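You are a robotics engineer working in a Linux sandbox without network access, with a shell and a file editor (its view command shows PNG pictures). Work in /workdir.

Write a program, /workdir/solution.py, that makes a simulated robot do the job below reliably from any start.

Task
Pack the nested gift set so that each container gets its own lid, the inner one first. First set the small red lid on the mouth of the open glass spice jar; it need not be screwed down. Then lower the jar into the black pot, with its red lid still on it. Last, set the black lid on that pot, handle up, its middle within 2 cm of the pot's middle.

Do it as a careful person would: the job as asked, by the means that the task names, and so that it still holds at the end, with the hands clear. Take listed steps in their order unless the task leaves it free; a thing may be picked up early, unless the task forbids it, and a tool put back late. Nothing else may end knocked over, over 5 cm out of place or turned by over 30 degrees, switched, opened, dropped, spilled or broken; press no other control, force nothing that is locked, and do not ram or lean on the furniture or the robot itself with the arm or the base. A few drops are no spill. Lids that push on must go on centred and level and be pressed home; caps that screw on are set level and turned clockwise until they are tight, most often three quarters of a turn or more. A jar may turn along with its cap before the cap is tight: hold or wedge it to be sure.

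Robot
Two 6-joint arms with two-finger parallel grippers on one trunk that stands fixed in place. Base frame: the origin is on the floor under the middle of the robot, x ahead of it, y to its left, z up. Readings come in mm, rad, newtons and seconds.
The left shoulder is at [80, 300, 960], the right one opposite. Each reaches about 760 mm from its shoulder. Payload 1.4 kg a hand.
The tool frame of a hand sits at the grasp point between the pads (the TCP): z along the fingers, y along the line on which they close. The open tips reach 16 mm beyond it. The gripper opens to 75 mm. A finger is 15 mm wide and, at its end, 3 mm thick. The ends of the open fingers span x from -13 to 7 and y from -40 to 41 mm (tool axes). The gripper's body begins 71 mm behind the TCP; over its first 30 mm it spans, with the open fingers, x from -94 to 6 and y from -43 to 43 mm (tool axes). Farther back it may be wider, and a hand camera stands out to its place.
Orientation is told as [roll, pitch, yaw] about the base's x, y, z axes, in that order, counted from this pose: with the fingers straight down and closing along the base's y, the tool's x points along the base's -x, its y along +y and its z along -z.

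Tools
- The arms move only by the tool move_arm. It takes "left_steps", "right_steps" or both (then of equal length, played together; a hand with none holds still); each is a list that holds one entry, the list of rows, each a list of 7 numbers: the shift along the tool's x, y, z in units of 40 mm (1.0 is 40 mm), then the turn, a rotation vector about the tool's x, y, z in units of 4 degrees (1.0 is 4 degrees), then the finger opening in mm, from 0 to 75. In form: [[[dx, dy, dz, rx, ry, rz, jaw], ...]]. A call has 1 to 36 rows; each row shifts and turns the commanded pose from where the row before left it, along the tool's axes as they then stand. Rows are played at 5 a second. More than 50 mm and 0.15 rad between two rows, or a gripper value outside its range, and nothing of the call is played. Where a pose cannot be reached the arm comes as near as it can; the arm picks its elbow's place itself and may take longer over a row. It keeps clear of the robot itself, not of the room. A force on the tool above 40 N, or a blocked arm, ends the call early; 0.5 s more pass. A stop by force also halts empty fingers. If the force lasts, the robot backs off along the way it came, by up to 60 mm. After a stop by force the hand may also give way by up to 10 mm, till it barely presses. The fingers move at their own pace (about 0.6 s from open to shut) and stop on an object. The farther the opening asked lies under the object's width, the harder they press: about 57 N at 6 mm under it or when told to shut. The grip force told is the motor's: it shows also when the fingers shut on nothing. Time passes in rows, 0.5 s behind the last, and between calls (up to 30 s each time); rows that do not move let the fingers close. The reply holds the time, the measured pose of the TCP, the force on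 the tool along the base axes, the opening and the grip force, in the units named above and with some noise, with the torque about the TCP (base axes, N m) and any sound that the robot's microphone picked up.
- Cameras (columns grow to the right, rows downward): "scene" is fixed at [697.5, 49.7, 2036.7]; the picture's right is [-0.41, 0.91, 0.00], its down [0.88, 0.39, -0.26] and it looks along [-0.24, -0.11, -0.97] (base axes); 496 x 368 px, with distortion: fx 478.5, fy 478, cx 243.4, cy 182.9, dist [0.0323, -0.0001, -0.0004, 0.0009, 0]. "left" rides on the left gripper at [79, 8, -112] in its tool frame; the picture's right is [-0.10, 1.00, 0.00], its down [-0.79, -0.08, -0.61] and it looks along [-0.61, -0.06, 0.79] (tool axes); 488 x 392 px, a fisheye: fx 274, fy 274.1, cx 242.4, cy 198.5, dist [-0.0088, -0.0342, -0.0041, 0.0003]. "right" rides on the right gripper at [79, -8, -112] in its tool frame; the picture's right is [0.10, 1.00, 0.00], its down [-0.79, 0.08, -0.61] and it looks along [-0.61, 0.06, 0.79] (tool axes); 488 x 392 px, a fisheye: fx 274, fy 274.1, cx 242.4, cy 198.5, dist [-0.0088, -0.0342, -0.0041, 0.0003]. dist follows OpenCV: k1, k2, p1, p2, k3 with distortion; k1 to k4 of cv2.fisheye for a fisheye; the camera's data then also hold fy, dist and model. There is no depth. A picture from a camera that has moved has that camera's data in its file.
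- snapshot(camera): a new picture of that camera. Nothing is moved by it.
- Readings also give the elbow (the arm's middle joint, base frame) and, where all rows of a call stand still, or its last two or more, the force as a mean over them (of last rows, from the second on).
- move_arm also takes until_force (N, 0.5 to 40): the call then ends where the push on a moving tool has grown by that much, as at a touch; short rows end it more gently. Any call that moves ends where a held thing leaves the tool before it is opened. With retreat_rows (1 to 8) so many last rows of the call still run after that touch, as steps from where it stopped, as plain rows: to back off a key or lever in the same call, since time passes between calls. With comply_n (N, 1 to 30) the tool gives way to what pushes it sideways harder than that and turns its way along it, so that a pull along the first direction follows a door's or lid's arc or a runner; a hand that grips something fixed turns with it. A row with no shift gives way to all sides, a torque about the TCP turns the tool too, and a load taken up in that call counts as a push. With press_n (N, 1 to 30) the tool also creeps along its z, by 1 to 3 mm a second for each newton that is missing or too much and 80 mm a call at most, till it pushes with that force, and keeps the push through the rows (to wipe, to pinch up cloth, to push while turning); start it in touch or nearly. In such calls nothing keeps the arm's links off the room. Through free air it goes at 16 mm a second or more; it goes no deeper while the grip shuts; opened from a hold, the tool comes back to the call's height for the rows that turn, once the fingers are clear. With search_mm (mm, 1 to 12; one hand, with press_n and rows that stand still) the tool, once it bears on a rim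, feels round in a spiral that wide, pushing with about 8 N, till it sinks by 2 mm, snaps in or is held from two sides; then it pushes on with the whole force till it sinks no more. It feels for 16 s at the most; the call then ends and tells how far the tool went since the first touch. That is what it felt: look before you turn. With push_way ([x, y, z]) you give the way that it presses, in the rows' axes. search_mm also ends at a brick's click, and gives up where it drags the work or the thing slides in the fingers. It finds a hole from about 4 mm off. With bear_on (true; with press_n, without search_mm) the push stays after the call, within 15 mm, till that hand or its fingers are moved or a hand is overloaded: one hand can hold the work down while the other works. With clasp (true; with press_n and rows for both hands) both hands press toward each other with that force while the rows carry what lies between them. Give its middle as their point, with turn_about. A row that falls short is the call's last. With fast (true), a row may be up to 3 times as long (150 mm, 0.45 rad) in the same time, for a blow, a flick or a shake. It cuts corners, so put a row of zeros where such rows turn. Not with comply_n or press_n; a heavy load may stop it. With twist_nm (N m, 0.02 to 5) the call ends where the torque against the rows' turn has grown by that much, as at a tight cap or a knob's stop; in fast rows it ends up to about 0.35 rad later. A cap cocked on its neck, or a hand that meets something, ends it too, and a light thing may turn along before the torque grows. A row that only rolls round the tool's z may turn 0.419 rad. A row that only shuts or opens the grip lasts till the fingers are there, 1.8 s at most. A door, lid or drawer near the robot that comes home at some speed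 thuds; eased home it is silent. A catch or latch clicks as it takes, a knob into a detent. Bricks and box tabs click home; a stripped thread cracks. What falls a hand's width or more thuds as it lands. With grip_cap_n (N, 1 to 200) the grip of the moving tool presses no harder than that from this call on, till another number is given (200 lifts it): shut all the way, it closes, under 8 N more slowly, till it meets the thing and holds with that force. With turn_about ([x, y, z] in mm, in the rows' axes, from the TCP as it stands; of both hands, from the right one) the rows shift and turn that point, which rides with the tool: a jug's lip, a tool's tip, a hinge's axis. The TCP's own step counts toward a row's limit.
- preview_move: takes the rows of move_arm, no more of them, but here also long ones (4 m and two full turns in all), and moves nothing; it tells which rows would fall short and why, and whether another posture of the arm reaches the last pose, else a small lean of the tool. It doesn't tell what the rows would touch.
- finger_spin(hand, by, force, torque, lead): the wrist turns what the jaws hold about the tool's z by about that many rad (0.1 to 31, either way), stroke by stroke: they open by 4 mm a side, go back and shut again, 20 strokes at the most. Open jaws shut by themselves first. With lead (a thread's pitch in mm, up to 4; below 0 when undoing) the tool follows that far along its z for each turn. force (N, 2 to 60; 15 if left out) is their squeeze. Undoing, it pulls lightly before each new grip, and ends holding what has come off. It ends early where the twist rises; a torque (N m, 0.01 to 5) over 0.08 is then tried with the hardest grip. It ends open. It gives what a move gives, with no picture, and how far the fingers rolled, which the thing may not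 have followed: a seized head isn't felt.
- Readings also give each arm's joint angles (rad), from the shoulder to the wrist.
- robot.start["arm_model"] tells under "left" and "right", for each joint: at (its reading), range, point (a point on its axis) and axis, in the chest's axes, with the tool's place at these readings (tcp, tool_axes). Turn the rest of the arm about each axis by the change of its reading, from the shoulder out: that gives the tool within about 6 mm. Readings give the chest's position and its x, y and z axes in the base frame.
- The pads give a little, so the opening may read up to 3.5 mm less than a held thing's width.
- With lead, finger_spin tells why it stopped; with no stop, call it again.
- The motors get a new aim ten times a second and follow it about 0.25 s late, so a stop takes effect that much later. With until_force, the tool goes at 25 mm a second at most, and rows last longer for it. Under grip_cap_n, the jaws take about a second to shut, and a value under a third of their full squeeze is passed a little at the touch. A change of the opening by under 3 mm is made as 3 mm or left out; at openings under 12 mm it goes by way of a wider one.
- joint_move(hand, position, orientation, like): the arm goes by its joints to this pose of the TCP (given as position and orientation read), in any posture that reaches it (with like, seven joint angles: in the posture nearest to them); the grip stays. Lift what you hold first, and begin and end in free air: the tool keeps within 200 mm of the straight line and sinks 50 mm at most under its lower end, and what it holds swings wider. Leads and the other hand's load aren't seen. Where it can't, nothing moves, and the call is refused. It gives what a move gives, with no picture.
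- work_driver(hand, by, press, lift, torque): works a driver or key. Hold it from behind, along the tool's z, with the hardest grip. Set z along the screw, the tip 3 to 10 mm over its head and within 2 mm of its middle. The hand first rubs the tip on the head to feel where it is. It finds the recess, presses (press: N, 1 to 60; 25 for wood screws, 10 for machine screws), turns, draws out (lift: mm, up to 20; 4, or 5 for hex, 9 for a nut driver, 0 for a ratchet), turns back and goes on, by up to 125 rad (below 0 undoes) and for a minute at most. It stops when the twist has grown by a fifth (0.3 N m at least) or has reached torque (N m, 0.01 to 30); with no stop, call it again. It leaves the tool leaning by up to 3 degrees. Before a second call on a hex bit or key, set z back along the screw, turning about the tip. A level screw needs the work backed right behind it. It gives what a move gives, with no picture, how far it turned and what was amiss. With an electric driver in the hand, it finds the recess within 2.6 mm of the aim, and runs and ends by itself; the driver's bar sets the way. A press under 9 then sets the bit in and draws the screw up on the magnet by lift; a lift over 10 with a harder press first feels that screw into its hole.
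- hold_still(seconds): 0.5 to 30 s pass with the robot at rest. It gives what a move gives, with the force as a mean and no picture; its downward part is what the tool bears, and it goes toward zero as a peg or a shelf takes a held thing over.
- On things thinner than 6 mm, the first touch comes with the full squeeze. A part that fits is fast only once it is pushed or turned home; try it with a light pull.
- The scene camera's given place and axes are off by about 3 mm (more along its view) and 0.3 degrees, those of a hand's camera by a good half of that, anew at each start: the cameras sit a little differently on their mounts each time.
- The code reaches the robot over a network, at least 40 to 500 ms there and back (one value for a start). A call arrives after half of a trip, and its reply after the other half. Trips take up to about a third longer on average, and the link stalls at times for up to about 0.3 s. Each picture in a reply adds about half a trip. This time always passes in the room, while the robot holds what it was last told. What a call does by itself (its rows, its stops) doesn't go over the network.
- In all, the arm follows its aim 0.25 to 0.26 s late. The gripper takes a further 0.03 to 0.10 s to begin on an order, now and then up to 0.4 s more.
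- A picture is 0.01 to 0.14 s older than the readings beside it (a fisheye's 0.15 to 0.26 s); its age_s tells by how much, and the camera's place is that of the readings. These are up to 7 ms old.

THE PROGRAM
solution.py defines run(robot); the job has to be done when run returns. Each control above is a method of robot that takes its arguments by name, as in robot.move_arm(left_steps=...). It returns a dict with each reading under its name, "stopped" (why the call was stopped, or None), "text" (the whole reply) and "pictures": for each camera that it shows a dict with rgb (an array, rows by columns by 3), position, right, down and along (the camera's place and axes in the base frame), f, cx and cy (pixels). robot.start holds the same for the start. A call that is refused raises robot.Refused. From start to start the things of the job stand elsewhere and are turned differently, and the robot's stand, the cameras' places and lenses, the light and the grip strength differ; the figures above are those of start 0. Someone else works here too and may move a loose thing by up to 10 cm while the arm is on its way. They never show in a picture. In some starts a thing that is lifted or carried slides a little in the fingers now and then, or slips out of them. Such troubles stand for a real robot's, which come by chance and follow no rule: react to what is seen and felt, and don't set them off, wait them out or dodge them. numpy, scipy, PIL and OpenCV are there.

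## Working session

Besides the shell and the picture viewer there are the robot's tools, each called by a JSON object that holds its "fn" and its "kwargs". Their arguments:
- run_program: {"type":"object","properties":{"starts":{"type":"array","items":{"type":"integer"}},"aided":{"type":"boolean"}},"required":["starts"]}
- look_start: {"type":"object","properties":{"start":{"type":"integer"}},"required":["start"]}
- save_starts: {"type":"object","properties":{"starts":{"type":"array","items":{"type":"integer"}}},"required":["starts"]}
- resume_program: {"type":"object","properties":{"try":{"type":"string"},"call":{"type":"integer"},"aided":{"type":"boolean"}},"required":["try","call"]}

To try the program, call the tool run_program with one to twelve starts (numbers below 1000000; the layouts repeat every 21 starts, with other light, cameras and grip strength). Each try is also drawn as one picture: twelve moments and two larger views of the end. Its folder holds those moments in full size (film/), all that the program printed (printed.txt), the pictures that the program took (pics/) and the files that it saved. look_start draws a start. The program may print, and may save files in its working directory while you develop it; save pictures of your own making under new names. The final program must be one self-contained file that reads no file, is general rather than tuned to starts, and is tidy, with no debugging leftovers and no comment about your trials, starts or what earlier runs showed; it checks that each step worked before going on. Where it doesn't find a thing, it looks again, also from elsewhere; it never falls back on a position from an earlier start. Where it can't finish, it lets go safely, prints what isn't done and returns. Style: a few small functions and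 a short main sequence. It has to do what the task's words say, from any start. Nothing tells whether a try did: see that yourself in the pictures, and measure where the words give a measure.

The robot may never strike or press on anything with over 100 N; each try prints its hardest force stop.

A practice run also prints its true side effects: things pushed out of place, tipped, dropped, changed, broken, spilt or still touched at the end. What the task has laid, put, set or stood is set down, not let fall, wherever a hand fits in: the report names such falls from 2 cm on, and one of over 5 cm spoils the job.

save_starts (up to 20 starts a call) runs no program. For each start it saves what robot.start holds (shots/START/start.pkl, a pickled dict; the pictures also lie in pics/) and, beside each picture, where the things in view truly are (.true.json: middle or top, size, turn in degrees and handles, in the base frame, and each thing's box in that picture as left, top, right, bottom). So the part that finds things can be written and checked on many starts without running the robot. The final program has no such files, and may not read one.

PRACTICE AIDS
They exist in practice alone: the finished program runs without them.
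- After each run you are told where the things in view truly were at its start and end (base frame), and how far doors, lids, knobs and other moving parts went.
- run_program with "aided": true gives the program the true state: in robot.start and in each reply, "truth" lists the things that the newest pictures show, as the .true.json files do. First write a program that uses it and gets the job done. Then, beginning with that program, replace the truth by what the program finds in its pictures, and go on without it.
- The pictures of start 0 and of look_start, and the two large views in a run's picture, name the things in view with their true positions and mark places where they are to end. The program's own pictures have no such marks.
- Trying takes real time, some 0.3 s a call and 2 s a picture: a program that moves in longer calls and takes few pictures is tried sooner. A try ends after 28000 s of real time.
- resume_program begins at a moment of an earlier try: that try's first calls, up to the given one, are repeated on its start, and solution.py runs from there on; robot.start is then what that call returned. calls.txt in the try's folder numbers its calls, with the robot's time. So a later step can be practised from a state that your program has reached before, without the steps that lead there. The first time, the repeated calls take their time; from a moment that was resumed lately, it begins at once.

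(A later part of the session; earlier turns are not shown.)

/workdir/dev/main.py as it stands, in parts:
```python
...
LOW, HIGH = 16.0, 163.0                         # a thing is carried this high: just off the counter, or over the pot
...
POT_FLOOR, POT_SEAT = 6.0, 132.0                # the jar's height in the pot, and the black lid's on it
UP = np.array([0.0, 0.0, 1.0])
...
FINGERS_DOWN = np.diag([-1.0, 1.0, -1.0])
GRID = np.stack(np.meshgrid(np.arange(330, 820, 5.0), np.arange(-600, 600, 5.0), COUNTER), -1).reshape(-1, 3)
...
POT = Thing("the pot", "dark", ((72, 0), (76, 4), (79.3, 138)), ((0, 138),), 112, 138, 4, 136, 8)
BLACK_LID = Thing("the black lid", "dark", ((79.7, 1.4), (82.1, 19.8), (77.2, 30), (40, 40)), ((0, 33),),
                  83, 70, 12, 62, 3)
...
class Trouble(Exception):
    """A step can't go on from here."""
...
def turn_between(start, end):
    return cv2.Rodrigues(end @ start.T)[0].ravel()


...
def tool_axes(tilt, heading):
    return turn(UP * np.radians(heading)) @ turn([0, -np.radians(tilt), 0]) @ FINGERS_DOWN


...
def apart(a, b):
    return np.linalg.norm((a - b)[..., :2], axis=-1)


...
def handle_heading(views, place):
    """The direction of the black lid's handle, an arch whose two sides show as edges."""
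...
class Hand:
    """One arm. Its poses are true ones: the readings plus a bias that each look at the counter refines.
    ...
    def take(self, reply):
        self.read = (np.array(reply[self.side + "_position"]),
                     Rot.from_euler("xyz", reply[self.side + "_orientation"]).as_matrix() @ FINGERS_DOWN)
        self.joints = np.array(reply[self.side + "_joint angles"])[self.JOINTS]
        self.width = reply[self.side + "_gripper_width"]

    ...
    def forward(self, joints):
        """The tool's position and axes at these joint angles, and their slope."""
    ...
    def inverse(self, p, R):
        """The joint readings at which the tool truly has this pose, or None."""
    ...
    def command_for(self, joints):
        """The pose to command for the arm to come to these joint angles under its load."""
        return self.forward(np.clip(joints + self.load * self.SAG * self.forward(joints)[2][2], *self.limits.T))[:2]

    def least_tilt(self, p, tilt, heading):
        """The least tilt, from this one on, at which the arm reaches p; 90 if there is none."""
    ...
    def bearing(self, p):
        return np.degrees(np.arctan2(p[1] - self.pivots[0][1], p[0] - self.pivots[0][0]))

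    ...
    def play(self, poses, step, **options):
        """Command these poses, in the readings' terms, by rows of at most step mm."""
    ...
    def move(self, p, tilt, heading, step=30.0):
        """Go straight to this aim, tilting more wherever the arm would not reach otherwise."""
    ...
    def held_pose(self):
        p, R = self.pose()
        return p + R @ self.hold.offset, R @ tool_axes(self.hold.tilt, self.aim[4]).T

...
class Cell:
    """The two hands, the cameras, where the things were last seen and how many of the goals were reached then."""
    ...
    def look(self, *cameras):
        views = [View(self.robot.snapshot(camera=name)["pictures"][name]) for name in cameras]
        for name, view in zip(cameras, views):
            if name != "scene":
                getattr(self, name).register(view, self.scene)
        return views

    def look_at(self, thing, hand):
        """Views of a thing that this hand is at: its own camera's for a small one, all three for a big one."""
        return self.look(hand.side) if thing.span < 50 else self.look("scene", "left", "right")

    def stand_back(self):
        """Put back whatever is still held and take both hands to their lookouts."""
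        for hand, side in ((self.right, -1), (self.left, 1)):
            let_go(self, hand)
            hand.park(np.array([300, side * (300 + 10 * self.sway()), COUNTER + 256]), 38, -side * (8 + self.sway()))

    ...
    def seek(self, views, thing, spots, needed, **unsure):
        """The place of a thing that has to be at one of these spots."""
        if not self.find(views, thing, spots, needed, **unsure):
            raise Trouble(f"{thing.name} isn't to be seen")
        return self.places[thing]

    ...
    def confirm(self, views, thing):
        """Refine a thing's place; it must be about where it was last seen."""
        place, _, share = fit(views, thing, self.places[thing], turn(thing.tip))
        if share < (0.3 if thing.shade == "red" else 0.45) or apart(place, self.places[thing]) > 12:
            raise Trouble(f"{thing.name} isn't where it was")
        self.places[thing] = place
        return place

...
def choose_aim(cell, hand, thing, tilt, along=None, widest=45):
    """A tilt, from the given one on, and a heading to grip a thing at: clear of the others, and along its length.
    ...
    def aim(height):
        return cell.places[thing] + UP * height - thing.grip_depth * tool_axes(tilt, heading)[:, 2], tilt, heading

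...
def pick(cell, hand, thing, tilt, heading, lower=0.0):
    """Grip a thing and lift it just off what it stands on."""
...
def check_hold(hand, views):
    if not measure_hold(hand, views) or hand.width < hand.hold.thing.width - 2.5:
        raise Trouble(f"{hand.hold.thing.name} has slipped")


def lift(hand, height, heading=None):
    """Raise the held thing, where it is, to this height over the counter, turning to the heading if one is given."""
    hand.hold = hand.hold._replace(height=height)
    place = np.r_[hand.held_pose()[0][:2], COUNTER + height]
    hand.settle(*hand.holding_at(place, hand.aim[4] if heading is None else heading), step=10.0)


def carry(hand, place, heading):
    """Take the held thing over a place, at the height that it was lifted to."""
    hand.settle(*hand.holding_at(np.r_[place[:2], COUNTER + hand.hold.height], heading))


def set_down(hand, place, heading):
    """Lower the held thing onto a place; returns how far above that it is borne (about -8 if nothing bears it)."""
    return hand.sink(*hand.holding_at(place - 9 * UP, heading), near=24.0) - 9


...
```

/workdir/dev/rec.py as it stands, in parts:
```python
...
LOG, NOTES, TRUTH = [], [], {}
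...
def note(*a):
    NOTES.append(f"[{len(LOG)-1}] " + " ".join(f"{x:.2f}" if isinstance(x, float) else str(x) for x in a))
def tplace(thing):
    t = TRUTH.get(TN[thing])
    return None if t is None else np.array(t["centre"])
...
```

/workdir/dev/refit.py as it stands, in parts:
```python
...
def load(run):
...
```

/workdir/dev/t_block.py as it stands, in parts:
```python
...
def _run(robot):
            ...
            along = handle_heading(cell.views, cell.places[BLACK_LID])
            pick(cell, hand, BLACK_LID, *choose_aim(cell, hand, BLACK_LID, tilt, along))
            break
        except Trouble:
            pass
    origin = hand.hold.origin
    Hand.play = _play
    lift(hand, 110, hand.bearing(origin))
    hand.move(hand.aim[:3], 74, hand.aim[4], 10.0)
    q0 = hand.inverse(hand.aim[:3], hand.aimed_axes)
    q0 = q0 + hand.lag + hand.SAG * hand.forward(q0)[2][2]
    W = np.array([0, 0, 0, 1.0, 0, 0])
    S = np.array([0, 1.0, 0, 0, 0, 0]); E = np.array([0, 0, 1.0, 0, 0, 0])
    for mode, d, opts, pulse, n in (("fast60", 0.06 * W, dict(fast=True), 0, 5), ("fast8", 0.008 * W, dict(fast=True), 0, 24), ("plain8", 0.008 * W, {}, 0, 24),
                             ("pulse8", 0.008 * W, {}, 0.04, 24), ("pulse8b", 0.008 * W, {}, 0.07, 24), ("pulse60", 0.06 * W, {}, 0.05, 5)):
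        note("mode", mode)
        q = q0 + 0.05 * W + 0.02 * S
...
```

```bash
cd /workdir; for s in 30 135; do echo == $s; grep -E "ask|STOP|settle|sink|hold " runs/046_start$s/notes.txt | cut -c1-170; done
```

```text
== 30
[18]   settle left [ 540.6  274.2 1007.2] [66.4 22.1] miss [-0.4  0.5  0.2] [-0.3  0.2  0.2] tilt 66.37 lag [ -3.2   9.5 -10.1  -2.6  -2.8  -3.6] 
[39]   sink left [541.  273.6 977.3] [66.4 22.1] miss [-0.4 -0.  -0. ] [ 0.1 -0.  -0. ] tilt 66.37 lag [ 4.7 -1.6 -5.8 17.3  5.4  3.4] -0.03
[44]       ask [-16. -16. -71.] 29 rest [-14. -14. -68.] 28 q [ 171. 2042. -209.] z 992 fk [0.3 0.2 0.4]
[45]       ask [-43. -68.  12.] 48 rest [-40. -30. -68.] 45 q [ 168. 2004. -129.] z 996 fk [ 0.1  0.3 -0.5]
[46]       ask [-45. -43. -59.] 51 rest [-43. -34. -69.] 49 q [ 166. 1995. -119.] z 998 fk [ 0.2 -0.5  0. ]
[47]       ask [-47. -42. -69.] 54 rest [-42. -33. -80.] 49 q [ 161. 1986. -108.] z 1003 fk [-0.2 -0.2 -0.6]
[48]       ask [-44. -33. -87.] 52 rest [-42. -33. -87.] 51 q [ 159. 1986. -108.] z 1004 fk [-0.  -0.1 -0.8]
[48]   settle left [541.7 273.6 992.1] [66.5 22.1] miss [-1.6  0.4 -2.2] [0.3 1.3 0.2] tilt 66.47 lag [  2.5 -13.1 -26.2  20.5   1.9  -1.2] 
[51]   hold [55.9  2.8 27.3] -> [62.1  2.4 30. ] 66.47 -> 63.73 w 11.60
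[52]       ask [-106. -640.  542.] 216 rest [-17. -28. -91.] 40 q [  70. 1374.  525.] z 1181 fk [-0.2 -0.3 -0.5]
[53]       ask [ -10.   -8. -116.] 34 rest [ -19.   -9. -108.] 37 q [  79. 1375.  517.] z 1177 fk [-0.1 -0.   0. ]
[54]       ask [ -15.    7. -124.] 33 rest [ -15.  -16. -103.] 37 q [  79. 1398.  496.] z 1172 fk [-0.2 -0.2 -0.5]
[55]       ask [ -12.  -14. -108.] 36 rest [-20. -21. -99.] 40 q [  87. 1405.  487.] z 1167 fk [ 0.3 -0.7 -0. ]
[55]   settle left [ 540.5  275.2 1155.9] [63.7 -2.7] miss [-0.3 -0.6 -2.2] [-0.   0.   0.1] tilt 63.73 lag [ -1.2   1.8  12.1 -25.5  -2.4  -3.4] 
[56]       ask [ 562. -764.  -65.] 352 rest [ -23.  -17. -107.] 46 q [672. 658. 529.] z 1173 fk [-0.  -0.5  0. ]
[57]       ask [ -21.  -17. -108.] 45 rest [ -24.  -20. -104.] 48 q [675. 661. 525.] z 1170 fk [0.2 0.2 0.8]
[57]   settle left [ 558.3  -67.4 1155.9] [ 63.7 -36.2] miss [ 1.   0.5 -1.3] [ 0.1 -0.1  0.3] tilt 70.30 lag [  1.7   3.8  12.2 -26.3  -2.2  -2.3] 
[60]   hold [62.1  2.4 30. ] -> [59.7  1.4 28.8] 63.73 -> 66.33 w 11.60
[61]       ask [-13. -49. -60.] 44 rest [-22. -36. -80.] 47 q [684. 648. 545.] z 1167 fk [ 0.2 -0.1 -0.3]
[62]       ask [-24. -39. -71.] 47 rest [ -33.  -16. -102.] 50 q [693. 625. 576.] z 1165 fk [-0.5 -0.4 -0.3]
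[63]       ask [-32. -26. -95.] 52 rest [ -39.   -3. -105.] 48 q [700. 602. 586.] z 1168 fk [0.  0.2 0.1]
[63]   settle left [ 556.5  -64.8 1153.3] [ 66.3 -36.2] miss [ 0.9 -0.9 -0.2] [ 0.  -0.  -0.1] tilt 68.92 lag [  0.2   2.   -0.1 -10.1  -5.3  -1.8] 
[64]       ask [ -56.   35. -126.] 46 rest [ -58.    7. -118.] 58 q [702. 630. 578.] z 1157 fk [ 0.  -0.  -0.2]
[65]       ask [ -78.   52. -143.] 56 rest [ -64.    3. -120.] 63 q [688. 679. 555.] z 1149 fk [ 0.2  0.2 -0.4]
[66]       ask [ -83.   46. -145.] 61 rest [ -63.    2. -117.] 63 q [668. 723. 527.] z 1147 fk [0.4 0.4 0.4]
[67] STOP stopped in row 1 (left hand): the arm was blocked; the commanded pose is now the measured one clock: 80.7 | left_position: [556.4, -74.7, 1131.1] | left_orienta
[67]       ask [ -64.    8. -119.] 61 rest [ -61.  -28. -128.] 77 q [665. 759. 536.] z 1131 fk [0.  0.1 0.2]
[68]       ask [ -16. -154.  -26.] 83 rest [-28. -74. -69.] 64 q [677. 679. 579.] z 1150 fk [ 0.4  0.3 -0.4]
[69]       ask [  -8. -145.  -28.] 74 rest [   1. -110.  -41.] 57 q [668. 644. 592.] z 1168 fk [-0.1 -0.   0.3]
[69]   settle left [ 552.3  -63.4 1153.3] [ 66.3 -36.3] miss [-1.3  1.4 -0.5] [ 0.2  0.2 -0.1] tilt 68.18 lag [ -0.2  19.5 -70.9  41.1   0.5  -0.1] 
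[70]       ask [  10. -115.  -60.] 58 rest [-10. -70. -70.] 52 q [688. 599. 602.] z 1174 fk [-0.2 -0.3 -0.1]
[71]       ask [ -9. -56. -85.] 49 rest [-10. -59. -83.] 51 q [689. 602. 600.] z 1172 fk [ 0.  -0.2  0. ]
[72]       ask [ -8. -53. -93.] 49 rest [ -8. -55. -90.] 49 q [689. 604. 597.] z 1172 fk [ 0.1  0.5 -0.1]
[73]       ask [  -8.  -45. -100.] 47 rest [-28. -40. -98.] 56 q [709. 599. 595.] z 1163 fk [ 0.3  0.  -0.4]
[74]       ask [-28. -52. -91.] 59 rest [-28. -46. -91.] 57 q [709. 593. 595.] z 1165 fk [ 0.4  0.1 -0.6]
[75]       ask [-34. -41. -92.] 58 rest [-34. -47. -80.] 58 q [709. 599. 583.] z 1166 fk [-0.2 -0.6 -0.8]
[75]   settle left [ 556.5  -64.8 1153.3] [ 66.3 -36.2] miss [ 2.5 -1.8 -2.8] [0.  0.1 0.2] tilt 68.92 lag [ -0.7  16.8 -48.   11.9  -3.7   2.1] 
[78]   hold [59.7  1.4 28.8] -> [60.   0.7 29.9] 66.33 -> 65.77 w 11.60
[79]       ask [-42. -32. -92.] 59 rest [-42. -39. -85.] 61 q [709. 606. 576.] z 1164 fk [ 0.6  0.3 -0.6]
[80] STOP stopped in row 1 (left hand): the arm was blocked; the commanded pose is now the measured one clock: 94.5 | left_position: [556.2, -73.6, 1135.5] | left_orienta
[80]       ask [-53. -32. -83.] 64 rest [ -60.  -58. -142.] 92 q [716. 632. 635.] z 1136 fk [ 0.3  0.  -0.1]
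[81]       ask [ -77.  -15. -125.] 80 rest [ -61.  -18. -111.] 69 q [700. 635. 621.] z 1146 fk [-0.1 -0.1  0.5]
[82]       ask [-45. -90. -71.] 82 rest [-40. -33. -94.] 58 q [695. 578. 644.] z 1170 fk [-0.  -0.4 -0.5]
[82]   settle left [ 551.   -61.6 1154. ] [ 65.8 -36.3] miss [-1.   0.7  0.9] [ 0.4  0.6 -0. ] tilt 68.04 lag [  0.8  15.3 -72.2  40.5   0.3  -0.3] 
[83]       ask [ -29.  -35. -125.] 60 rest [ -29.  -45. -104.] 60 q [695. 588. 623.] z 1169 fk [0.2 0.1 0. ]
[84]       ask [ -20.  -54. -111.] 60 rest [ -39.   -4. -116.] 51 q [714. 538. 628.] z 1178 fk [0.5 0.4 0.1]
[85]       ask [ -65.   68. -161.] 46 rest [ -63.   -5. -125.] 69 q [712. 611. 592.] z 1155 fk [-0.   0.1  1. ]
[86] STOP stopped in row 1 (left hand): the arm was blocked; the commanded pose is now the measured one clock: 101.9 | left_position: [555.1, -72.4, 1135.6] | left_orient
[86]       ask [ -59.  -40. -104.] 78 rest [ -64.  -49. -165.] 97 q [717. 620. 653.] z 1136 fk [-0.2  0.1  0.7]
[87]       ask [ -82.   -2. -133.] 79 rest [ -60.   -2. -108.] 60 q [695. 620. 628.] z 1155 fk [ 0.3  0.4 -0.5]
[88] STOP stopped in row 1 (left hand): the arm was blocked; the commanded pose is now the measured one clock: 105.6 | left_position: [545.7, -65.6, 1136.4] | left_orient
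[88]       ask [-56. -36. -87.] 68 rest [ -52.  -51. -157.] 87 q [691. 635. 698.] z 1136 fk [-0.1 -0.2  0.1]
[89]   hold [60.   0.7 29.9] -> [61.3  1.9 28.3] 65.77 -> 70.02 w 11.60
[90]       ask [-239.  319. -374.] 80 rest [ -33.  -11. -114.] 50 q [485. 965. 438.] z 1166 fk [0.  0.1 0.6]
[91] STOP stopped in row 1 (left hand): the arm was blocked; the commanded pose is now the measured one clock: 109.7 | left_position: [528.6, -52.7, 1137.2] | left_orient
[91]       ask [ -28.  -21. -115.] 52 rest [ -40.  -39. -181.] 81 q [497. 983. 504.] z 1137 fk [0.5 0.5 0.3]
== 135
[18]   settle left [ 547.6  282.7 1007.7] [65.9 18.1] miss [-0.9 -0.8  0.4] [-0.1 -0.  -0. ] tilt 65.94 lag [ -2.8   8.9 -12.3   0.8  -1.7  -1.9] 
[39]   sink left [547.8 282.4 977.9] [65.9 18.1] miss [0.2 0.4 0.8] [0.  0.  0.1] tilt 65.94 lag [ 1.7 -1.3 -7.7 16.1  2.  -7.3] 0.83
[44]       ask [-13. -19. -75.] 32 rest [-12. -19. -71.] 30 q [ 154. 2075. -241.] z 990 fk [ 0.1  0.5 -0.1]
[45]       ask [-45. -68.   7.] 50 rest [-38. -39. -61.] 47 q [ 147. 2046. -173.] z 993 fk [ 0.1  0.  -0.6]
[46]       ask [-43. -55. -49.] 54 rest [-37. -42. -67.] 51 q [ 141. 2033. -155.] z 996 fk [ 0.2 -0.2  0.8]
[47]       ask [-39. -50. -66.] 55 rest [-39. -35. -78.] 51 q [ 141. 2018. -143.] z 1001 fk [0.1 0.1 0.3]
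[47]   settle left [547.9 283.5 992.4] [66.  18.1] miss [-0.8 -0.1 -2.5] [ 0.6  1.4 -0. ] tilt 66.05 lag [ -0.7  -8.7 -31.4  30.1  -1.4  -5.2] 
[50]   hold [54.9 -0.2 28.4] -> [62.1  0.6 32. ] 66.05 -> 63.17 w 11.70
[51]       ask [ -83. -676.  594.] 215 rest [-12. -40. -81.] 42 q [  70. 1382.  532.] z 1175 fk [-0.1  0.1  0.6]
[52]       ask [  -2.  -31. -101.] 38 rest [-11. -33. -98.] 41 q [  79. 1384.  529.] z 1172 fk [-0.   0.1 -0.3]
[53]       ask [  -4.  -27. -113.] 40 rest [ -14.  -27. -104.] 42 q [  89. 1384.  520.] z 1168 fk [-0.1 -0.2  0.5]
[53]   settle left [ 548.4  285.4 1156.8] [63.2 -1.6] miss [-2.   0.3  1.1] [ 0.1  0.4 -0. ] tilt 63.17 lag [ -2.5   8.9 -16.2  -4.1  -2.   -5.3] 
[54]       ask [ 570. -788.  -41.] 352 rest [ -20.  -36. -104.] 51 q [679. 632. 583.] z 1169 fk [0.3 0.6 0.1]
[55]       ask [ -13.  -49. -101.] 52 rest [-23. -30. -99.] 50 q [689. 613. 581.] z 1171 fk [0.4 0.4 0.7]
[55]   settle left [ 562.4  -58.  1156.8] [ 63.2 -35.4] miss [1.1 0.9 0.7] [ 0.3 -0.1  0. ] tilt 69.04 lag [ -0.4  16.  -29.3  -1.1  -4.1  -4.5] 
[58]   hold [62.1  0.6 32. ] -> [60.4 -1.2 28.9] 63.17 -> 67.30 w 11.70
[59]       ask [-24. -31. -77.] 46 rest [-31. -31. -88.] 52 q [696. 613. 592.] z 1165 fk [ 0.5  0.4 -0.1]
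[60]       ask [-40. -21. -89.] 53 rest [-42. -35. -87.] 59 q [698. 627. 590.] z 1158 fk [ 0.5  0.3 -0.6]
[61]       ask [-45. -49. -74.] 64 rest [-42. -22. -95.] 56 q [695. 600. 611.] z 1167 fk [ 0.  -0.   0.3]
[61]   settle left [ 561.2  -54.8 1153.9] [ 67.3 -35.4] miss [ 0.  -1.  -0.3] [ 0.3  0.1 -0.2] tilt 68.01 lag [  0.4   4.  -33.1  11.6  -2.4  -2.8] 
[62]       ask [-45. -13. -97.] 54 rest [-46. -24. -93.] 58 q [696. 611. 607.] z 1163 fk [ 0.3  0.2 -0.3]
[63]       ask [-51.  -9. -97.] 56 rest [ -50.    0. -110.] 53 q [695. 602. 620.] z 1165 fk [-0.  -0.3 -0.8]
[64]       ask [ -56.   19. -123.] 52 rest [ -54.   -7. -110.] 60 q [693. 628. 607.] z 1156 fk [0.2 0.1 0.6]
[65]       ask [ -75.   42. -144.] 58 rest [ -64.    3. -120.] 63 q [682. 667. 583.] z 1152 fk [ 0.2 -0.1  0. ]
[66]       ask [ -85.   53. -155.] 61 rest [ -49.  -27. -103.] 64 q [646. 747. 531.] z 1149 fk [-0.3 -0.1  0.4]
[67]       ask [ -59.    3. -125.] 62 rest [ -57.  -11. -114.] 64 q [644. 761. 520.] z 1146 fk [ 0.1 -0.4  0. ]
[68]       ask [ -67.   18. -137.] 63 rest [ -51.  -22. -106.] 64 q [628. 801. 489.] z 1145 fk [0.1 0.2 0. ]
[69]       ask [ -59.    0. -122.] 62 rest [ -51.  -26. -104.] 65 q [620. 827. 471.] z 1142 fk [-0.3 -0.7  0. ]
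[70]       ask [ -57.   -6. -119.] 63 rest [ -50.  -25. -107.] 65 q [613. 846. 459.] z 1140 fk [ 0.3  0.6 -0. ]
[71]       ask [ -55.   -7. -121.] 63 rest [ -53.  -14. -112.] 63 q [611. 853. 450.] z 1140 fk [ 0.1 -0.4  0.4]
[72]       ask [ -56.    0. -123.] 61 rest [ -51.  -21. -111.] 65 q [606. 874. 438.] z 1136 fk [-0.3 -0.7 -0.1]
[73]       ask [ -56.   -4. -125.] 63 rest [-45. -31. -99.] 63 q [595. 901. 412.] z 1136 fk [-0.  -0.3  0.1]
[74]       ask [ -46.  -21. -106.] 61 rest [-44. -35. -95.] 63 q [593. 915. 401.] z 1134 fk [-0.  -0.3 -0.5]
[75]       ask [ -46.  -25. -100.] 61 rest [-43. -42. -90.] 65 q [590. 932. 391.] z 1129 fk [-0.4 -0.3  0.2]
[76]       ask [ -47.  -28. -100.] 63 rest [-45. -28. -98.] 63 q [588. 932. 389.] z 1130 fk [-0.   0.1  1.1]
[77]       ask [ -48.  -15. -107.] 61 rest [-43. -32. -93.] 61 q [583. 949. 375.] z 1129 fk [ 0.7 -0.   0. ]
[78]       ask [-43. -27. -97.] 59 rest [-39. -38. -87.] 59 q [579. 960. 365.] z 1129 fk [ 0.2 -0.1 -0.5]
[79]       ask [-38. -33. -89.] 57 rest [-37. -33. -96.] 57 q [578. 960. 372.] z 1129 fk [ 0.3  0.1 -1.2]
[80]       ask [-34. -31. -99.] 56 rest [-34. -31. -97.] 56 q [578. 960. 370.] z 1128 fk [ 0.1 -0.2 -0.1]
[81] STOP stopped in row 1 (left hand): the arm was blocked; the commanded pose is now the measured one clock: 95.4 | left_position: [553.4, -73.2, 1125.3] | left_orienta
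[81]       ask [ -31.  -29. -100.] 54 rest [ -32.  -31. -105.] 57 q [579. 962. 375.] z 1125 fk [0.2 0.6 0.5]
[82]       ask [  70. -357.  143.] 87 rest [-18. -43. -79.] 46 q [667. 648. 597.] z 1166 fk [ 0.3  0.3 -0.5]
[82]   settle left [ 560.   -54.  1153.9] [ 67.3 -35.4] miss [-2.1  0.4 -0.3] [0.2 0.1 0.1] tilt 67.65 lag [0. 0. 0. 0. 0. 0.] 
[83]       ask [-18. -37. -92.] 47 rest [-30. -33. -90.] 52 q [679. 644. 595.] z 1161 fk [-0.2 -0.4  0.1]
[84]       ask [-19. -63. -76.] 56 rest [-26. -25. -95.] 47 q [686. 606. 614.] z 1169 fk [ 0.7  0.2 -0.2]
[85]       ask [ -26.  -18. -103.] 46 rest [ -28.  -18. -103.] 47 q [688. 606. 614.] z 1168 fk [ 0.5 -0.  -0.6]
[85]   settle left [ 561.2  -54.8 1153.9] [ 67.3 -35.4] miss [-1.   1.2  1.7] [0.3 0.2 0.1] tilt 68.01 lag [ -0.4  11.  -22.8   5.7  -0.9   0.3] 
[88]   hold [60.4 -1.2 28.9] -> [57.8 -1.  27.5] 67.30 -> 66.58 w 11.70
[89]       ask [-20. -25. -99.] 44 rest [-21. -46. -87.] 52 q [689. 627. 602.] z 1160 fk [0.  0.3 0.4]
[90]       ask [-15. -62. -79.] 54 rest [-17. -41. -86.] 47 q [691. 606. 609.] z 1168 fk [ 0.2 -0.2 -0.6]
[91]       ask [-20. -26. -97.] 45 rest [-20. -31. -94.] 47 q [691. 611. 606.] z 1165 fk [0.1 0.4 0.2]
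[91]   settle left [ 561.9  -55.7 1151. ] [ 66.6 -35.4] miss [-0.   0.7  1.5] [ 0.1 -0.1  0.2] tilt 67.67 lag [ -0.2  13.8 -24.3   2.2  -2.    1.1] 
[92]       ask [-13. -40. -85.] 45 rest [ -34.   -5. -106.] 46 q [712. 576. 627.] z 1164 fk [ 0.2  0.1 -0.3]
[93]       ask [ -49.   29. -127.] 44 rest [ -53.    1. -118.] 56 q [716. 604. 618.] z 1152 fk [-0.2 -0.8 -0.9]
[94]       ask [ -75.   50. -144.] 54 rest [ -61.    3. -118.] 62 q [702. 651. 592.] z 1144 fk [0.3 0.3 0.4]
[95]       ask [ -85.   55. -148.] 59 rest [ -65.    6. -125.] 64 q [682. 700. 569.] z 1140 fk [-0.5 -0.5  0.6]
[96]       ask [ -87.   60. -163.] 62 rest [ -56.  -11. -112.] 64 q [651. 771. 518.] z 1137 fk [0.3 0.5 0.8]
[97]       ask [ -64.   12. -128.] 62 rest [ -61.   -2. -118.] 63 q [648. 785. 508.] z 1136 fk [ 0.1 -0.1 -0.2]
[98]       ask [ -68.   19. -133.] 61 rest [ -62.    1. -121.] 63 q [642. 803. 496.] z 1134 fk [-0.3 -0.4  0.3]
[99]       ask [ -69.   22. -136.] 61 rest [ -66.    3. -123.] 64 q [639. 822. 483.] z 1131 fk [ 0.5 -0.2 -0.5]
[100]       ask [ -71.   23. -138.] 62 rest [-52. -26. -97.] 64 q [620. 871. 442.] z 1129 fk [-0.1 -0.6 -0.9]
[101]       ask [ -58.   -7. -111.] 62 rest [-47. -26. -97.] 62 q [609. 890. 428.] z 1129 fk [-0.4 -0.3  0.3]
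[102]       ask [ -52.  -10. -109.] 60 rest [-47. -24. -95.] 60 q [604. 904. 414.] z 1129 fk [-0.2 -0.5 -0.4]
[103]       ask [ -49.  -14. -102.] 57 rest [-40. -32. -86.] 58 q [595. 922. 398.] z 1129 fk [0.3 0.1 0.6]
[104]       ask [-38. -27. -88.] 56 rest [-38. -27. -88.] 55 q [595. 922. 398.] z 1129 fk [0.2 0.1 0.3]
[105]       ask [-36. -25. -88.] 53 rest [-34. -30. -81.] 53 q [593. 927. 391.] z 1130 fk [0.5 0.2 0.3]
[106]       ask [-32. -29. -80.] 51 rest [-32. -29. -80.] 51 q [593. 927. 391.] z 1129 fk [-0.1 -0.3  0.7]
[106]   sink left [ 561.9  -55.7 1101.1] [ 66.6 -35.4] miss [-0.7 -0.2 15.4] [-0.5 -0.6 -0. ] tilt 66.58 lag [  0.  -30.5  68.9 -58.   -7.1  -0.3] 15.43
```

```bash
cd /workdir; python - <<'E'
import json,glob,numpy as np
for s in range(21):
    f=glob.glob(f'shots/{s}/pics/*scene*.true.json')
    if not f: print(s,'none'); continue
    t=json.load(open(f[0])); t=t if isinstance(t,list) else t.get('things',t)
    d={x['name']:np.array(x.get('centre',x.get('middle'))) for x in t}
    L=np.array([80,300]);R=np.array([80,-300])
    print(s,'pot',d['black pot'][:2],'L %.0f R %.0f'%(np.linalg.norm(d['black pot'][:2]-L),np.linalg.norm(d['black pot'][:2]-R)),'lid',d['black pot lid'][:2],'L %.0f'%np.linalg.norm(d['black pot lid'][:2]-L))
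E
python - <<'E'
s=open('/workdir/dev/t_block.py').read()
i=s.index('    hand.move(hand.aim[:3], 74')
s=s[:i]+'''    base = np.array([80 + 590, 300, 1200.0])
    hand.hold = None
    def rows(d, n, tag, **o):
        c0, r0 = hand.command, hand.read
        row = [*((np.array(d, float) @ c0[1]) / 40).tolist(), 0, 0, 0, 0]
        rep = robot.move_arm(left_steps=[[row] * n], **o)
        hand.take(rep)
        c = c0[0] + n * np.array(d, float), c0[1]
        note("  ", tag, "err0 %.0f" % np.linalg.norm(c0[0] - r0[0]), "rot0 %.0f" % (1000 * np.linalg.norm(turn_between(r0[1], c0[1]))), "err1 %.0f" % np.linalg.norm(c[0] - hand.read[0]),
             "rot1 %.0f" % (1000 * np.linalg.norm(turn_between(hand.read[1], c[1]))), "moved", hand.read[0] - r0[0], (rep["stopped"] or "")[:20])
        hand.command = c
        return not rep["stopped"]
    def reset(up):
        q = hand.inverse(base, tool_axes(76, 0))
        q = q + hand.SAG * hand.forward(q)[2][2]
        d = np.array([0, 0.06, 0.06, 0.08, 0, 0]) * (1 if up else -1)
        for _ in range(3):
            try:
                p, R = hand.forward(q + d)[:2]
                r = robot.joint_move(hand=hand.side, position=p.tolist(), orientation=Rot.from_matrix(R @ FINGERS_DOWN).as_euler("xyz").tolist(), like=np.insert(hand.joints, 2, 0).tolist())
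                hand.take(r); hand.command = p, R
                if r["stopped"]: note("joint_move", r["stopped"]); continue
                hand.play([hand.forward(q)[:2]], 45.0)
                return
            except Trouble:
                pass
    for tag, up, d, n, times in (("still", 1, (0, 0, 0), 15, 2), ("tiny up", 1, (0, 0, 0.05), 15, 2), ("tiny down", 1, (0, 0, -0.05), 15, 2), ("one tiny", 1, (0, 0, 0.05), 1, 8),
                                 ("side", 1, (0, 2, 0), 1, 8), ("side slow", 1, (0, 0.5, 0), 20, 2), ("side 2", 1, (0, 2, 0), 10, 2), ("down 1", 1, (0, 0, -1), 30, 1),
                                 ("ramp .5", 0, (0, 0, 0.5), 36, 3), ("ramp 1", 0, (0, 0, 1), 36, 2), ("ramp 2", 0, (0, 0, 2), 30, 1), ("ramp 4", 0, (0, 0, 4), 15, 1),
                                 ("in 1", 0, (-1, 0, 0), 30, 1), ("in 3", 0, (-3, 0, 0), 15, 1), ("in 1 up", 1, (-1, 0, 0), 30, 1)):
        note("mode", tag)
        reset(up)
        for _ in range(times):
            if not rows(d, n, tag):
                break
'''
open('/workdir/dev/t_block2.py','w').write(s)
E
cat dev/main.py dev/rec.py dev/t_block2.py > solution.py
```

```text
0 pot [596.   0.] L 597 R 597 lid [570. 275.] L 491
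1 pot [433. -41.] L 491 R 438 lid [560. 241.] L 484
2 pot [465. -69.] L 533 R 449 lid [431. 226.] L 359
3 pot [493. -15.] L 519 R 502 lid [547. 324.] L 468
4 pot [472.  16.] L 484 R 504 lid [597. 299.] L 517
5 pot [498. -27.] L 531 R 499 lid [668. 270.] L 589
6 pot [574.  -6.] L 581 R 575 lid [434. 237.] L 360
7 pot [434. -29.] L 483 R 446 lid [564. 308.] L 484
8 pot [460.  -2.] L 485 R 483 lid [645. 284.] L 565
9 pot [563. -70.] L 608 R 535 lid [549. 270.] L 470
10 pot [582. -22.] L 596 R 574 lid [539. 309.] L 459
11 pot [472. -41.] L 520 R 470 lid [690. 274.] L 611
12 pot [473. -84.] L 549 R 448 lid [645. 254.] L 567
13 pot [ 448. -115.] L 555 R 412 lid [507. 226.] L 433
14 pot [515. -59.] L 564 R 497 lid [652. 264.] L 573
15 pot [448. -10.] L 481 R 469 lid [460. 324.] L 381
16 pot [453.  -1.] L 479 R 478 lid [528. 359.] L 452
17 pot [548.  20.] L 545 R 567 lid [485. 299.] L 405
18 pot [485. -11.] L 511 R 498 lid [558. 309.] L 478
19 pot [616.  33.] L 599 R 631 lid [539. 325.] L 460
20 pot [469.  -3.] L 493 R 489 lid [530. 395.] L 460
```

{"fn": "run_program", "kwargs": {"starts": [30,135,219], "aided": true}}

```text
start 30: the program ran to its end; ended at 189 s after 115 calls; force stops 0; side effects: black pot lid was dropped, not set down; picture: runs/047_start30/film.png
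truly, at the start (base frame, mm): lid middle [510.0, -270.0, 923.0], turned -90.0 degrees; paprika jar middle [605.0, -333.0, 964.0], turned 151.0 degrees; black pot middle [563.0, -70.0, 983.0], turned -167.0 degrees; black pot lid middle [549.0, 270.0, 949.0], turned -158.0 degrees
truly, at the end (base frame, mm): lid middle [510.0, -270.0, 923.0], turned -90.0 degrees; paprika jar middle [605.0, -333.0, 964.0], turned 151.0 degrees; black pot middle [563.0, -70.0, 983.0], turned -167.0 degrees; black pot lid middle [700.0, 293.0, 949.0], turned 178.0 degrees; brown sauce bottle middle [1050.0, 316.0, 1020.0], turned -70.0 degrees; serving platter middle [750.0, 605.0, 928.0], turned 0.0 degrees

start 135: the program ran to its end; ended at 191 s after 114 calls; force stops 0; side effects: black pot lid is still touched; picture: runs/047_start135/film.png
truly, at the start (base frame, mm): lid middle [510.0, -270.0, 923.0], turned -90.0 degrees; paprika jar middle [605.0, -333.0, 964.0], turned 151.0 degrees; black pot middle [563.0, -70.0, 983.0], turned -167.0 degrees; black pot lid middle [549.0, 270.0, 949.0], turned -158.0 degrees
truly, at the end (base frame, mm): lid middle [510.0, -270.0, 923.0], turned -90.0 degrees; paprika jar middle [605.0, -333.0, 964.0], turned 151.0 degrees; black pot middle [563.0, -70.0, 983.0], turned -167.0 degrees; black pot lid middle [646.0, 285.0, 1153.0], turned -180.0 degrees; serving platter middle [750.0, 605.0, 928.0], turned 0.0 degrees; brown sauce bottle middle [1050.0, 316.0, 1020.0], turned -70.0 degrees

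start 219: the program ran to its end; ended at 226 s after 108 calls; force stops 0; side effects: black pot lid is still touched; picture: runs/047_start219/film.png
truly, at the start (base frame, mm): lid middle [510.0, -270.0, 923.0], turned -90.0 degrees; paprika jar middle [605.0, -333.0, 964.0], turned 151.0 degrees; black pot middle [563.0, -70.0, 983.0], turned -167.0 degrees; black pot lid middle [549.0, 270.0, 949.0], turned -158.0 degrees
truly, at the end (base frame, mm): lid middle [510.0, -270.0, 923.0], turned -90.0 degrees; paprika jar middle [605.0, -333.0, 964.0], turned 151.0 degrees; black pot middle [563.0, -70.0, 983.0], turned -167.0 degrees; black pot lid middle [644.0, 301.0, 1151.0], turned -180.0 degrees; serving platter middle [750.0, 605.0, 928.0], turned 0.0 degrees; brown sauce bottle middle [1050.0, 316.0, 1020.0], turned -70.0 degrees
```

```bash
cd /workdir; for s in 30 135 219; do echo == $s; sed -n '/mode still/,$p' runs/047_start$s/notes.txt | grep -vE "STOP|mode" | cut -c1-150; done
```

```text
== 30
[58]    still err0 78 rot0 206 err1 114 rot1 332 moved [ -7.6  -0.2 -36.3] stopped in row 15 (l
[61]    tiny up err0 71 rot0 191 err1 67 rot1 180 moved [-1.3  0.5  4.9] 
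[62]    tiny up err0 67 rot0 180 err1 68 rot1 182 moved [-0.1  0.   0. ] 
[65]    tiny down err0 78 rot0 210 err1 114 rot1 337 moved [ -7.9  -0.5 -36.9] stopped in row 15 (l
[68]    one tiny err0 71 rot0 196 err1 110 rot1 327 moved [ -6.9  -0.7 -38.7] stopped in row 1 (le
[70] TROUBLE the left arm stopped short (stopped in row 2 (left hand): the held thing left the tool; the commanded pose is now the measured one)
[73]    side err0 14 rot0 23 err1 13 rot1 22 moved [-0.3  2.2  0.8] 
[74]    side err0 13 rot0 22 err1 13 rot1 20 moved [0.1 1.  0.6] 
[75]    side err0 13 rot0 20 err1 12 rot1 18 moved [0.  1.8 0.5] 
[76]    side err0 12 rot0 18 err1 6 rot1 6 moved [-1.4  2.8  6.5] 
[77]    side err0 6 rot0 6 err1 6 rot1 6 moved [-0.3  1.2  0.6] 
[78]    side err0 6 rot0 6 err1 4 rot1 6 moved [-0.7  2.8  1.2] 
[79]    side err0 4 rot0 6 err1 5 rot1 8 moved [ 0.3  2.4 -1.2] 
[80]    side err0 5 rot0 8 err1 5 rot1 8 moved [-0.2  2.1 -0.1] 
[83]    side slow err0 5 rot0 8 err1 9 rot1 16 moved [ 0.1  7.4 -5.8] 
[84]    side slow err0 9 rot0 16 err1 8 rot1 13 moved [-1.2 10.6  0.6] 
[87]    side 2 err0 11 rot0 27 err1 5 rot1 9 moved [-0.5 17.7  6. ] 
[88]    side 2 err0 5 rot0 9 err1 2 rot1 4 moved [-1.1 20.1  4. ] 
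[91]    down 1 err0 18 rot0 34 err1 9 rot1 20 moved [  0.   -0.1 -21.2] 
[94]    ramp .5 err0 7 rot0 17 err1 11 rot1 28 moved [6.1 0.5 0.6] 
[95]    ramp .5 err0 11 rot0 28 err1 37 rot1 40 moved [ 4.1 -0.5 -7.7] 
[96]    ramp .5 err0 37 rot0 40 err1 39 rot1 9 moved [-6.1  0.4 15.1] 
[99]    ramp 1 err0 25 rot0 6 err1 12 rot1 14 moved [7.6 0.4 0.8] 
[100]    ramp 1 err0 12 rot0 14 err1 39 rot1 30 moved [-7.1 -0.3 10.5] 
[103]    ramp 2 err0 18 rot0 2 err1 30 rot1 26 moved [-0.3  0.2 12.8] 
[106]    ramp 4 err0 18 rot0 8 err1 46 rot1 6 moved [ 3.1 -0.8 -4.2] 
[109]    in 1 err0 12 rot0 14 err1 26 rot1 49 moved [-2.4 -0.5 -8.3] 
[112]    in 3 err0 16 rot0 3 err1 40 rot1 46 moved [ -3.1   0.7 -10.1] 
[115]    in 1 up err0 11 rot0 60 err1 29 rot1 77 moved [-8.3 -0.8  2.5] 
[115] cpu 7.50
== 135
[55] TROUBLE the left arm stopped short (stopped in row 2 (left hand): the arm was blocked; the commanded pose is now the measured one)
[58]    still err0 76 rot0 203 err1 112 rot1 329 moved [ -7.3  -0.4 -36.8] stopped in row 15 (l
[61]    tiny up err0 74 rot0 201 err1 110 rot1 326 moved [ -7.4  -0.9 -35.7] stopped in row 15 (l
[64]    tiny down err0 77 rot0 209 err1 112 rot1 332 moved [ -7.5   0.4 -36.2] stopped in row 15 (l
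[66] TROUBLE the left arm stopped short (stopped in row 2 (left hand): the arm was blocked; the commanded pose is now the measured one)
[68] TROUBLE the left arm stopped short (stopped in row 2 (left hand): the arm was blocked; the commanded pose is now the measured one)
[70] TROUBLE the left arm stopped short (stopped in row 2 (left hand): the arm was blocked; the commanded pose is now the measured one)
[71]    one tiny err0 9 rot0 12 err1 9 rot1 12 moved [ 0.   0.  -0.2] 
[72]    one tiny err0 9 rot0 12 err1 9 rot1 12 moved [ 0.   0.  -0.1] 
[73]    one tiny err0 9 rot0 12 err1 9 rot1 12 moved [ 0.   0.  -0.2] 
[74]    one tiny err0 9 rot0 12 err1 8 rot1 10 moved [ 0.1  0.  -0.1] 
[75]    one tiny err0 8 rot0 10 err1 8 rot1 10 moved [ 0.   0.  -0.2] 
[76]    one tiny err0 8 rot0 10 err1 8 rot1 10 moved [ 0.   0.  -0.1] 
[77]    one tiny err0 8 rot0 10 err1 8 rot1 10 moved [ 0.   0.  -0.2] 
[78]    one tiny err0 8 rot0 10 err1 8 rot1 10 moved [-0.1  0.1  0. ] 
[81]    side err0 80 rot0 209 err1 114 rot1 329 moved [ -7.3   0.4 -34.4] stopped in row 1 (le
[84]    side slow err0 73 rot0 204 err1 107 rot1 319 moved [ -6.6   8.4 -33.7] stopped in row 20 (l
[87]    side 2 err0 68 rot0 189 err1 68 rot1 187 moved [-0.6 15.8 -0.1] 
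[88]    side 2 err0 68 rot0 187 err1 107 rot1 316 moved [ -7.   20.4 -38.7] stopped in row 10 (l
[91]    down 1 err0 76 rot0 209 err1 66 rot1 190 moved [ -5.7   0.1 -19.4] 
[94]    ramp .5 err0 51 rot0 157 err1 50 rot1 152 moved [ 2.3 -0.9 18.9] 
[95]    ramp .5 err0 50 rot0 152 err1 118 rot1 331 moved [  1.8   0.3 -49.2] stopped in row 36 (l
[98]    ramp 1 err0 42 rot0 136 err1 58 rot1 152 moved [ 4.7  0.7 19.9] 
[99]    ramp 1 err0 58 rot0 152 err1 134 rot1 286 moved [ -3.4   0.  -40.4] stopped in row 5 (le
[102]    ramp 2 err0 43 rot0 141 err1 107 rot1 217 moved [ 9.7 -0.9 -4. ] 
[105]    ramp 4 err0 45 rot0 145 err1 131 rot1 306 moved [  4.   -0.8 -26.7] stopped in row 9 (le
[108]    in 1 err0 49 rot0 152 err1 62 rot1 187 moved [-24.8   0.  -12.8] 
[111]    in 3 err0 48 rot0 150 err1 62 rot1 181 moved [-39.8   0.2 -14.2] 
[114]    in 1 up err0 74 rot0 200 err1 63 rot1 189 moved [-30.4   0.2  11.3] 
[114] cpu 7.47
== 219
[53] TROUBLE the left arm stopped short (stopped in row 2 (left hand): the arm was blocked; the commanded pose is now the measured one)
[56]    still err0 78 rot0 210 err1 113 rot1 332 moved [ -7.4  -0.4 -35.6] stopped in row 15 (l
[59]    tiny up err0 75 rot0 201 err1 109 rot1 318 moved [ -7.2  -0.8 -33.7] stopped in row 15 (l
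[61] TROUBLE the left arm stopped short (stopped in row 2 (left hand): the arm was blocked; the commanded pose is now the measured one)
[63] TROUBLE the left arm stopped short (stopped in row 2 (left hand): the arm was blocked; the commanded pose is now the measured one)
[65] TROUBLE the left arm stopped short (stopped in row 2 (left hand): the arm was blocked; the commanded pose is now the measured one)
[66]    tiny down err0 14 rot0 16 err1 14 rot1 16 moved [ 0.2  0.1 -0.9] 
[67]    tiny down err0 14 rot0 16 err1 14 rot1 14 moved [ 0.2  0.1 -0.6] 
[69] TROUBLE the left arm stopped short (stopped in row 2 (left hand): the arm was blocked; the commanded pose is now the measured one)
[72]    one tiny err0 73 rot0 199 err1 108 rot1 323 moved [ -7.1  -0.3 -35.8] stopped in row 1 (le
[75]    side err0 71 rot0 194 err1 67 rot1 187 moved [-0.7  1.1  3.1] 
[76]    side err0 67 rot0 187 err1 105 rot1 316 moved [ -6.6   1.8 -38.3] stopped in row 1 (le
[79]    side slow err0 72 rot0 196 err1 105 rot1 315 moved [ -8.1   8.2 -33.8] stopped in row 20 (l
[82]    side 2 err0 70 rot0 197 err1 105 rot1 317 moved [ -7.6  17.  -34.7] stopped in row 10 (l
[85]    down 1 err0 75 rot0 203 err1 67 rot1 188 moved [ -0.9  -0.2 -21.8] 
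[88]    ramp .5 err0 49 rot0 147 err1 49 rot1 147 moved [ 2.4 -2.  17.6] 
[89]    ramp .5 err0 49 rot0 147 err1 113 rot1 323 moved [ -2.4   0.4 -46. ] stopped in row 36 (l
[92]    ramp 1 err0 45 rot0 139 err1 53 rot1 144 moved [ 0.1 -1.3 28.5] 
[93]    ramp 1 err0 53 rot0 144 err1 148 rot1 323 moved [  0.6   0.5 -59.3] stopped in row 9 (le
[96]    ramp 2 err0 43 rot0 140 err1 130 rot1 302 moved [  1.9   1.3 -27.4] stopped in row 17 (l
[99]    ramp 4 err0 44 rot0 142 err1 84 rot1 151 moved [ 5.1 -0.8 20.1] 
[102]    in 1 err0 48 rot0 146 err1 64 rot1 185 moved [-24.8  -1.  -16. ] 
[105]    in 3 err0 54 rot0 165 err1 63 rot1 186 moved [-41.    0.3  -8.6] 
[108]    in 1 up err0 69 rot0 187 err1 65 rot1 185 moved [-31.5  -2.5   3.7] 
[108] cpu 7.19
```

```bash
cd /workdir; cat > dev/t_block3.py <<'E'


MODE = ["plain"]
def move(self, p, tilt, heading, step=30.0):
    goal, poses = np.r_[p, tilt, heading], []
    for *at, tilt, heading in np.linspace(self.aim, goal, int(np.linalg.norm(goal - self.aim) / 29) + 2)[1:]:
        axes = tool_axes(self.least_tilt(np.array(at), tilt, heading), heading)
        joints = self.inverse(np.array(at), axes)
        if joints is None:
            raise Trouble(f"the {self.side} arm doesn't reach that far")
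        poses.append(self.command_for(joints + self.lag))
    self.aim, self.aimed_axes = goal, axes
    W = np.array([0, 0, 0, 1.0, 0, 0])
    sag = self.SAG * self.forward(joints)[2][2]
    ask = (joints + self.lag + sag - self.joints)[3]
    if self.load:
        if MODE[0] == "wrist" or MODE[0] == "cond" and ask < -0.1:
            poses[-1:] = [self.command_for(joints + self.lag - 0.04 * W)] * 2 + poses[-1:]
        if MODE[0] == "all":
            poses[-1:] = [self.command_for(joints + self.lag + 0.4 * sag)] * 2 + poses[-1:]
    try:
        self.play(poses, step)
    finally:
        if self.load:
            STAT.append(((1000 * (joints + self.lag + sag - self.joints))[3], np.linalg.norm(poses[-1][0] - self.read[0])))
Hand.move = move
STAT = []
def _run(robot):
    cell = Cell(robot)
    hand = cell.left
    for k in range(4):
        try:
            cell.stand_back()
            views = cell.views = cell.look("scene", "left", "right")
            cell.scene = views[0]
            pot = cell.seek(views, POT, GRID, 1.0)
            cell.seek(views, BLACK_LID, GRID[apart(GRID, pot) > 140], 1.2)
            heading = cell.left.bearing(cell.places[POT])
            tilt = hand.least_tilt(cell.places[POT] + UP * (POT_SEAT + BLACK_LID.grip_height + 25), 35, heading)
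            along = handle_heading(cell.views, cell.places[BLACK_LID])
            pick(cell, hand, BLACK_LID, *choose_aim(cell, hand, BLACK_LID, tilt, along))
            break
        except Trouble:
            pass
    for mode in ("wrist", "all", "cond") * 3:
        MODE[0] = mode
        STAT.clear()
        n0 = len(LOG)
        try:
            lift(hand, HIGH + 10, hand.bearing(hand.held_pose()[0]))
            carry(hand, pot, heading)
            views = cell.look_at(BLACK_LID, hand)
            check_hold(hand, views)
            cell.confirm(views, POT)
            carry(hand, pot, heading)
            left = set_down(hand, pot + UP * POT_SEAT, heading)
            robot.snapshot(camera="scene")
            s = np.array(STAT)
            note("RESULT", mode, "left", left, "lid", tplace(BLACK_LID) - tplace(POT), TRUTH["black pot lid"]["tilt"], "calls", len(LOG) - n0, "wrist", np.percentile(s[:, 0], [0, 10, 50]), "tcp", np.percentile(s[:, 1], [50, 90, 100]))
        except Trouble as t:
            note("RESULT", mode, "TROUBLE", str(t)[:70], "calls", len(LOG) - n0, np.array(STAT[-4:]).ravel())
            if not isinstance(t, Stalled):
                return
E
cat dev/main.py dev/rec.py dev/t_block3.py > solution.py
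```

```text
(no output)
```

{"fn": "run_program", "kwargs": {"starts": [30,135,219,156,51], "aided": true}}

```text
start 30: the program ran to its end; ended at 72 s after 56 calls; force stops 0; side effects: none; picture: runs/048_start30/film.png
truly, at the start (base frame, mm): lid middle [510.0, -270.0, 923.0], turned -90.0 degrees; paprika jar middle [605.0, -333.0, 964.0], turned 151.0 degrees; black pot middle [563.0, -70.0, 983.0], turned -167.0 degrees; black pot lid middle [549.0, 270.0, 949.0], turned -158.0 degrees
truly, at the end (base frame, mm): lid middle [510.0, -270.0, 923.0], turned -90.0 degrees; paprika jar middle [605.0, -333.0, 964.0], turned 151.0 degrees; black pot middle [563.0, -70.0, 983.0], turned -168.0 degrees; black pot lid middle [567.0, -1.0, 1087.0], turned 149.0 degrees

start 135: the program ran to its end; ended at 328 s after 229 calls; force stops 0; side effects: black pot lid is still touched; picture: runs/048_start135/film.png
truly, at the start (base frame, mm): lid middle [510.0, -270.0, 923.0], turned -90.0 degrees; paprika jar middle [605.0, -333.0, 964.0], turned 151.0 degrees; black pot middle [563.0, -70.0, 983.0], turned -167.0 degrees; black pot lid middle [549.0, 270.0, 949.0], turned -158.0 degrees
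truly, at the end (base frame, mm): lid middle [510.0, -270.0, 923.0], turned -90.0 degrees; paprika jar middle [605.0, -333.0, 964.0], turned 151.0 degrees; black pot middle [562.0, -69.0, 983.0], turned -167.0 degrees; black pot lid middle [560.0, -68.0, 1081.0], turned 145.0 degrees; butcher block board middle [965.0, -110.0, 933.0], turned -90.0 degrees

start 219: the program ran to its end; ended at 300 s after 164 calls; force stops 0; side effects: black pot lid is still touched; picture: runs/048_start219/film.png
truly, at the start (base frame, mm): lid middle [510.0, -270.0, 923.0], turned -90.0 degrees; paprika jar middle [605.0, -333.0, 964.0], turned 151.0 degrees; black pot middle [563.0, -70.0, 983.0], turned -167.0 degrees; black pot lid middle [549.0, 270.0, 949.0], turned -158.0 degrees
truly, at the end (base frame, mm): lid middle [510.0, -270.0, 923.0], turned -90.0 degrees; paprika jar middle [605.0, -333.0, 964.0], turned 151.0 degrees; black pot middle [563.0, -70.0, 983.0], turned -167.0 degrees; black pot lid middle [559.0, -67.0, 1085.0], turned 144.0 degrees; butcher block board middle [965.0, -110.0, 933.0], turned -90.0 degrees

start 156: the program ran to its end; ended at 323 s after 269 calls; force stops 0; side effects: black pot lid is still touched; picture: runs/048_start156/film.png
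truly, at the start (base frame, mm): lid middle [510.0, -270.0, 923.0], turned -90.0 degrees; paprika jar middle [605.0, -333.0, 964.0], turned 151.0 degrees; black pot middle [563.0, -70.0, 983.0], turned -167.0 degrees; black pot lid middle [549.0, 270.0, 949.0], turned -158.0 degrees
truly, at the end (base frame, mm): lid middle [510.0, -270.0, 923.0], turned -90.0 degrees; paprika jar middle [605.0, -333.0, 964.0], turned 151.0 degrees; black pot middle [563.0, -70.0, 983.0], turned -167.0 degrees; black pot lid middle [564.0, -69.0, 1083.0], turned 144.0 degrees; butcher block board middle [965.0, -110.0, 933.0], turned -90.0 degrees

start 51: the program ran to its end; ended at 71 s after 71 calls; force stops 0; side effects: none; picture: runs/048_start51/film.png
truly, at the start (base frame, mm): lid middle [510.0, -270.0, 923.0], turned -90.0 degrees; paprika jar middle [605.0, -333.0, 964.0], turned 151.0 degrees; black pot middle [563.0, -70.0, 983.0], turned -167.0 degrees; black pot lid middle [549.0, 270.0, 949.0], turned -158.0 degrees
truly, at the end (base frame, mm): lid middle [510.0, -270.0, 923.0], turned -90.0 degrees; paprika jar middle [605.0, -333.0, 964.0], turned 151.0 degrees; black pot middle [563.0, -70.0, 983.0], turned -167.0 degrees; black pot lid middle [471.0, 312.0, 949.0], turned -177.0 degrees
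```

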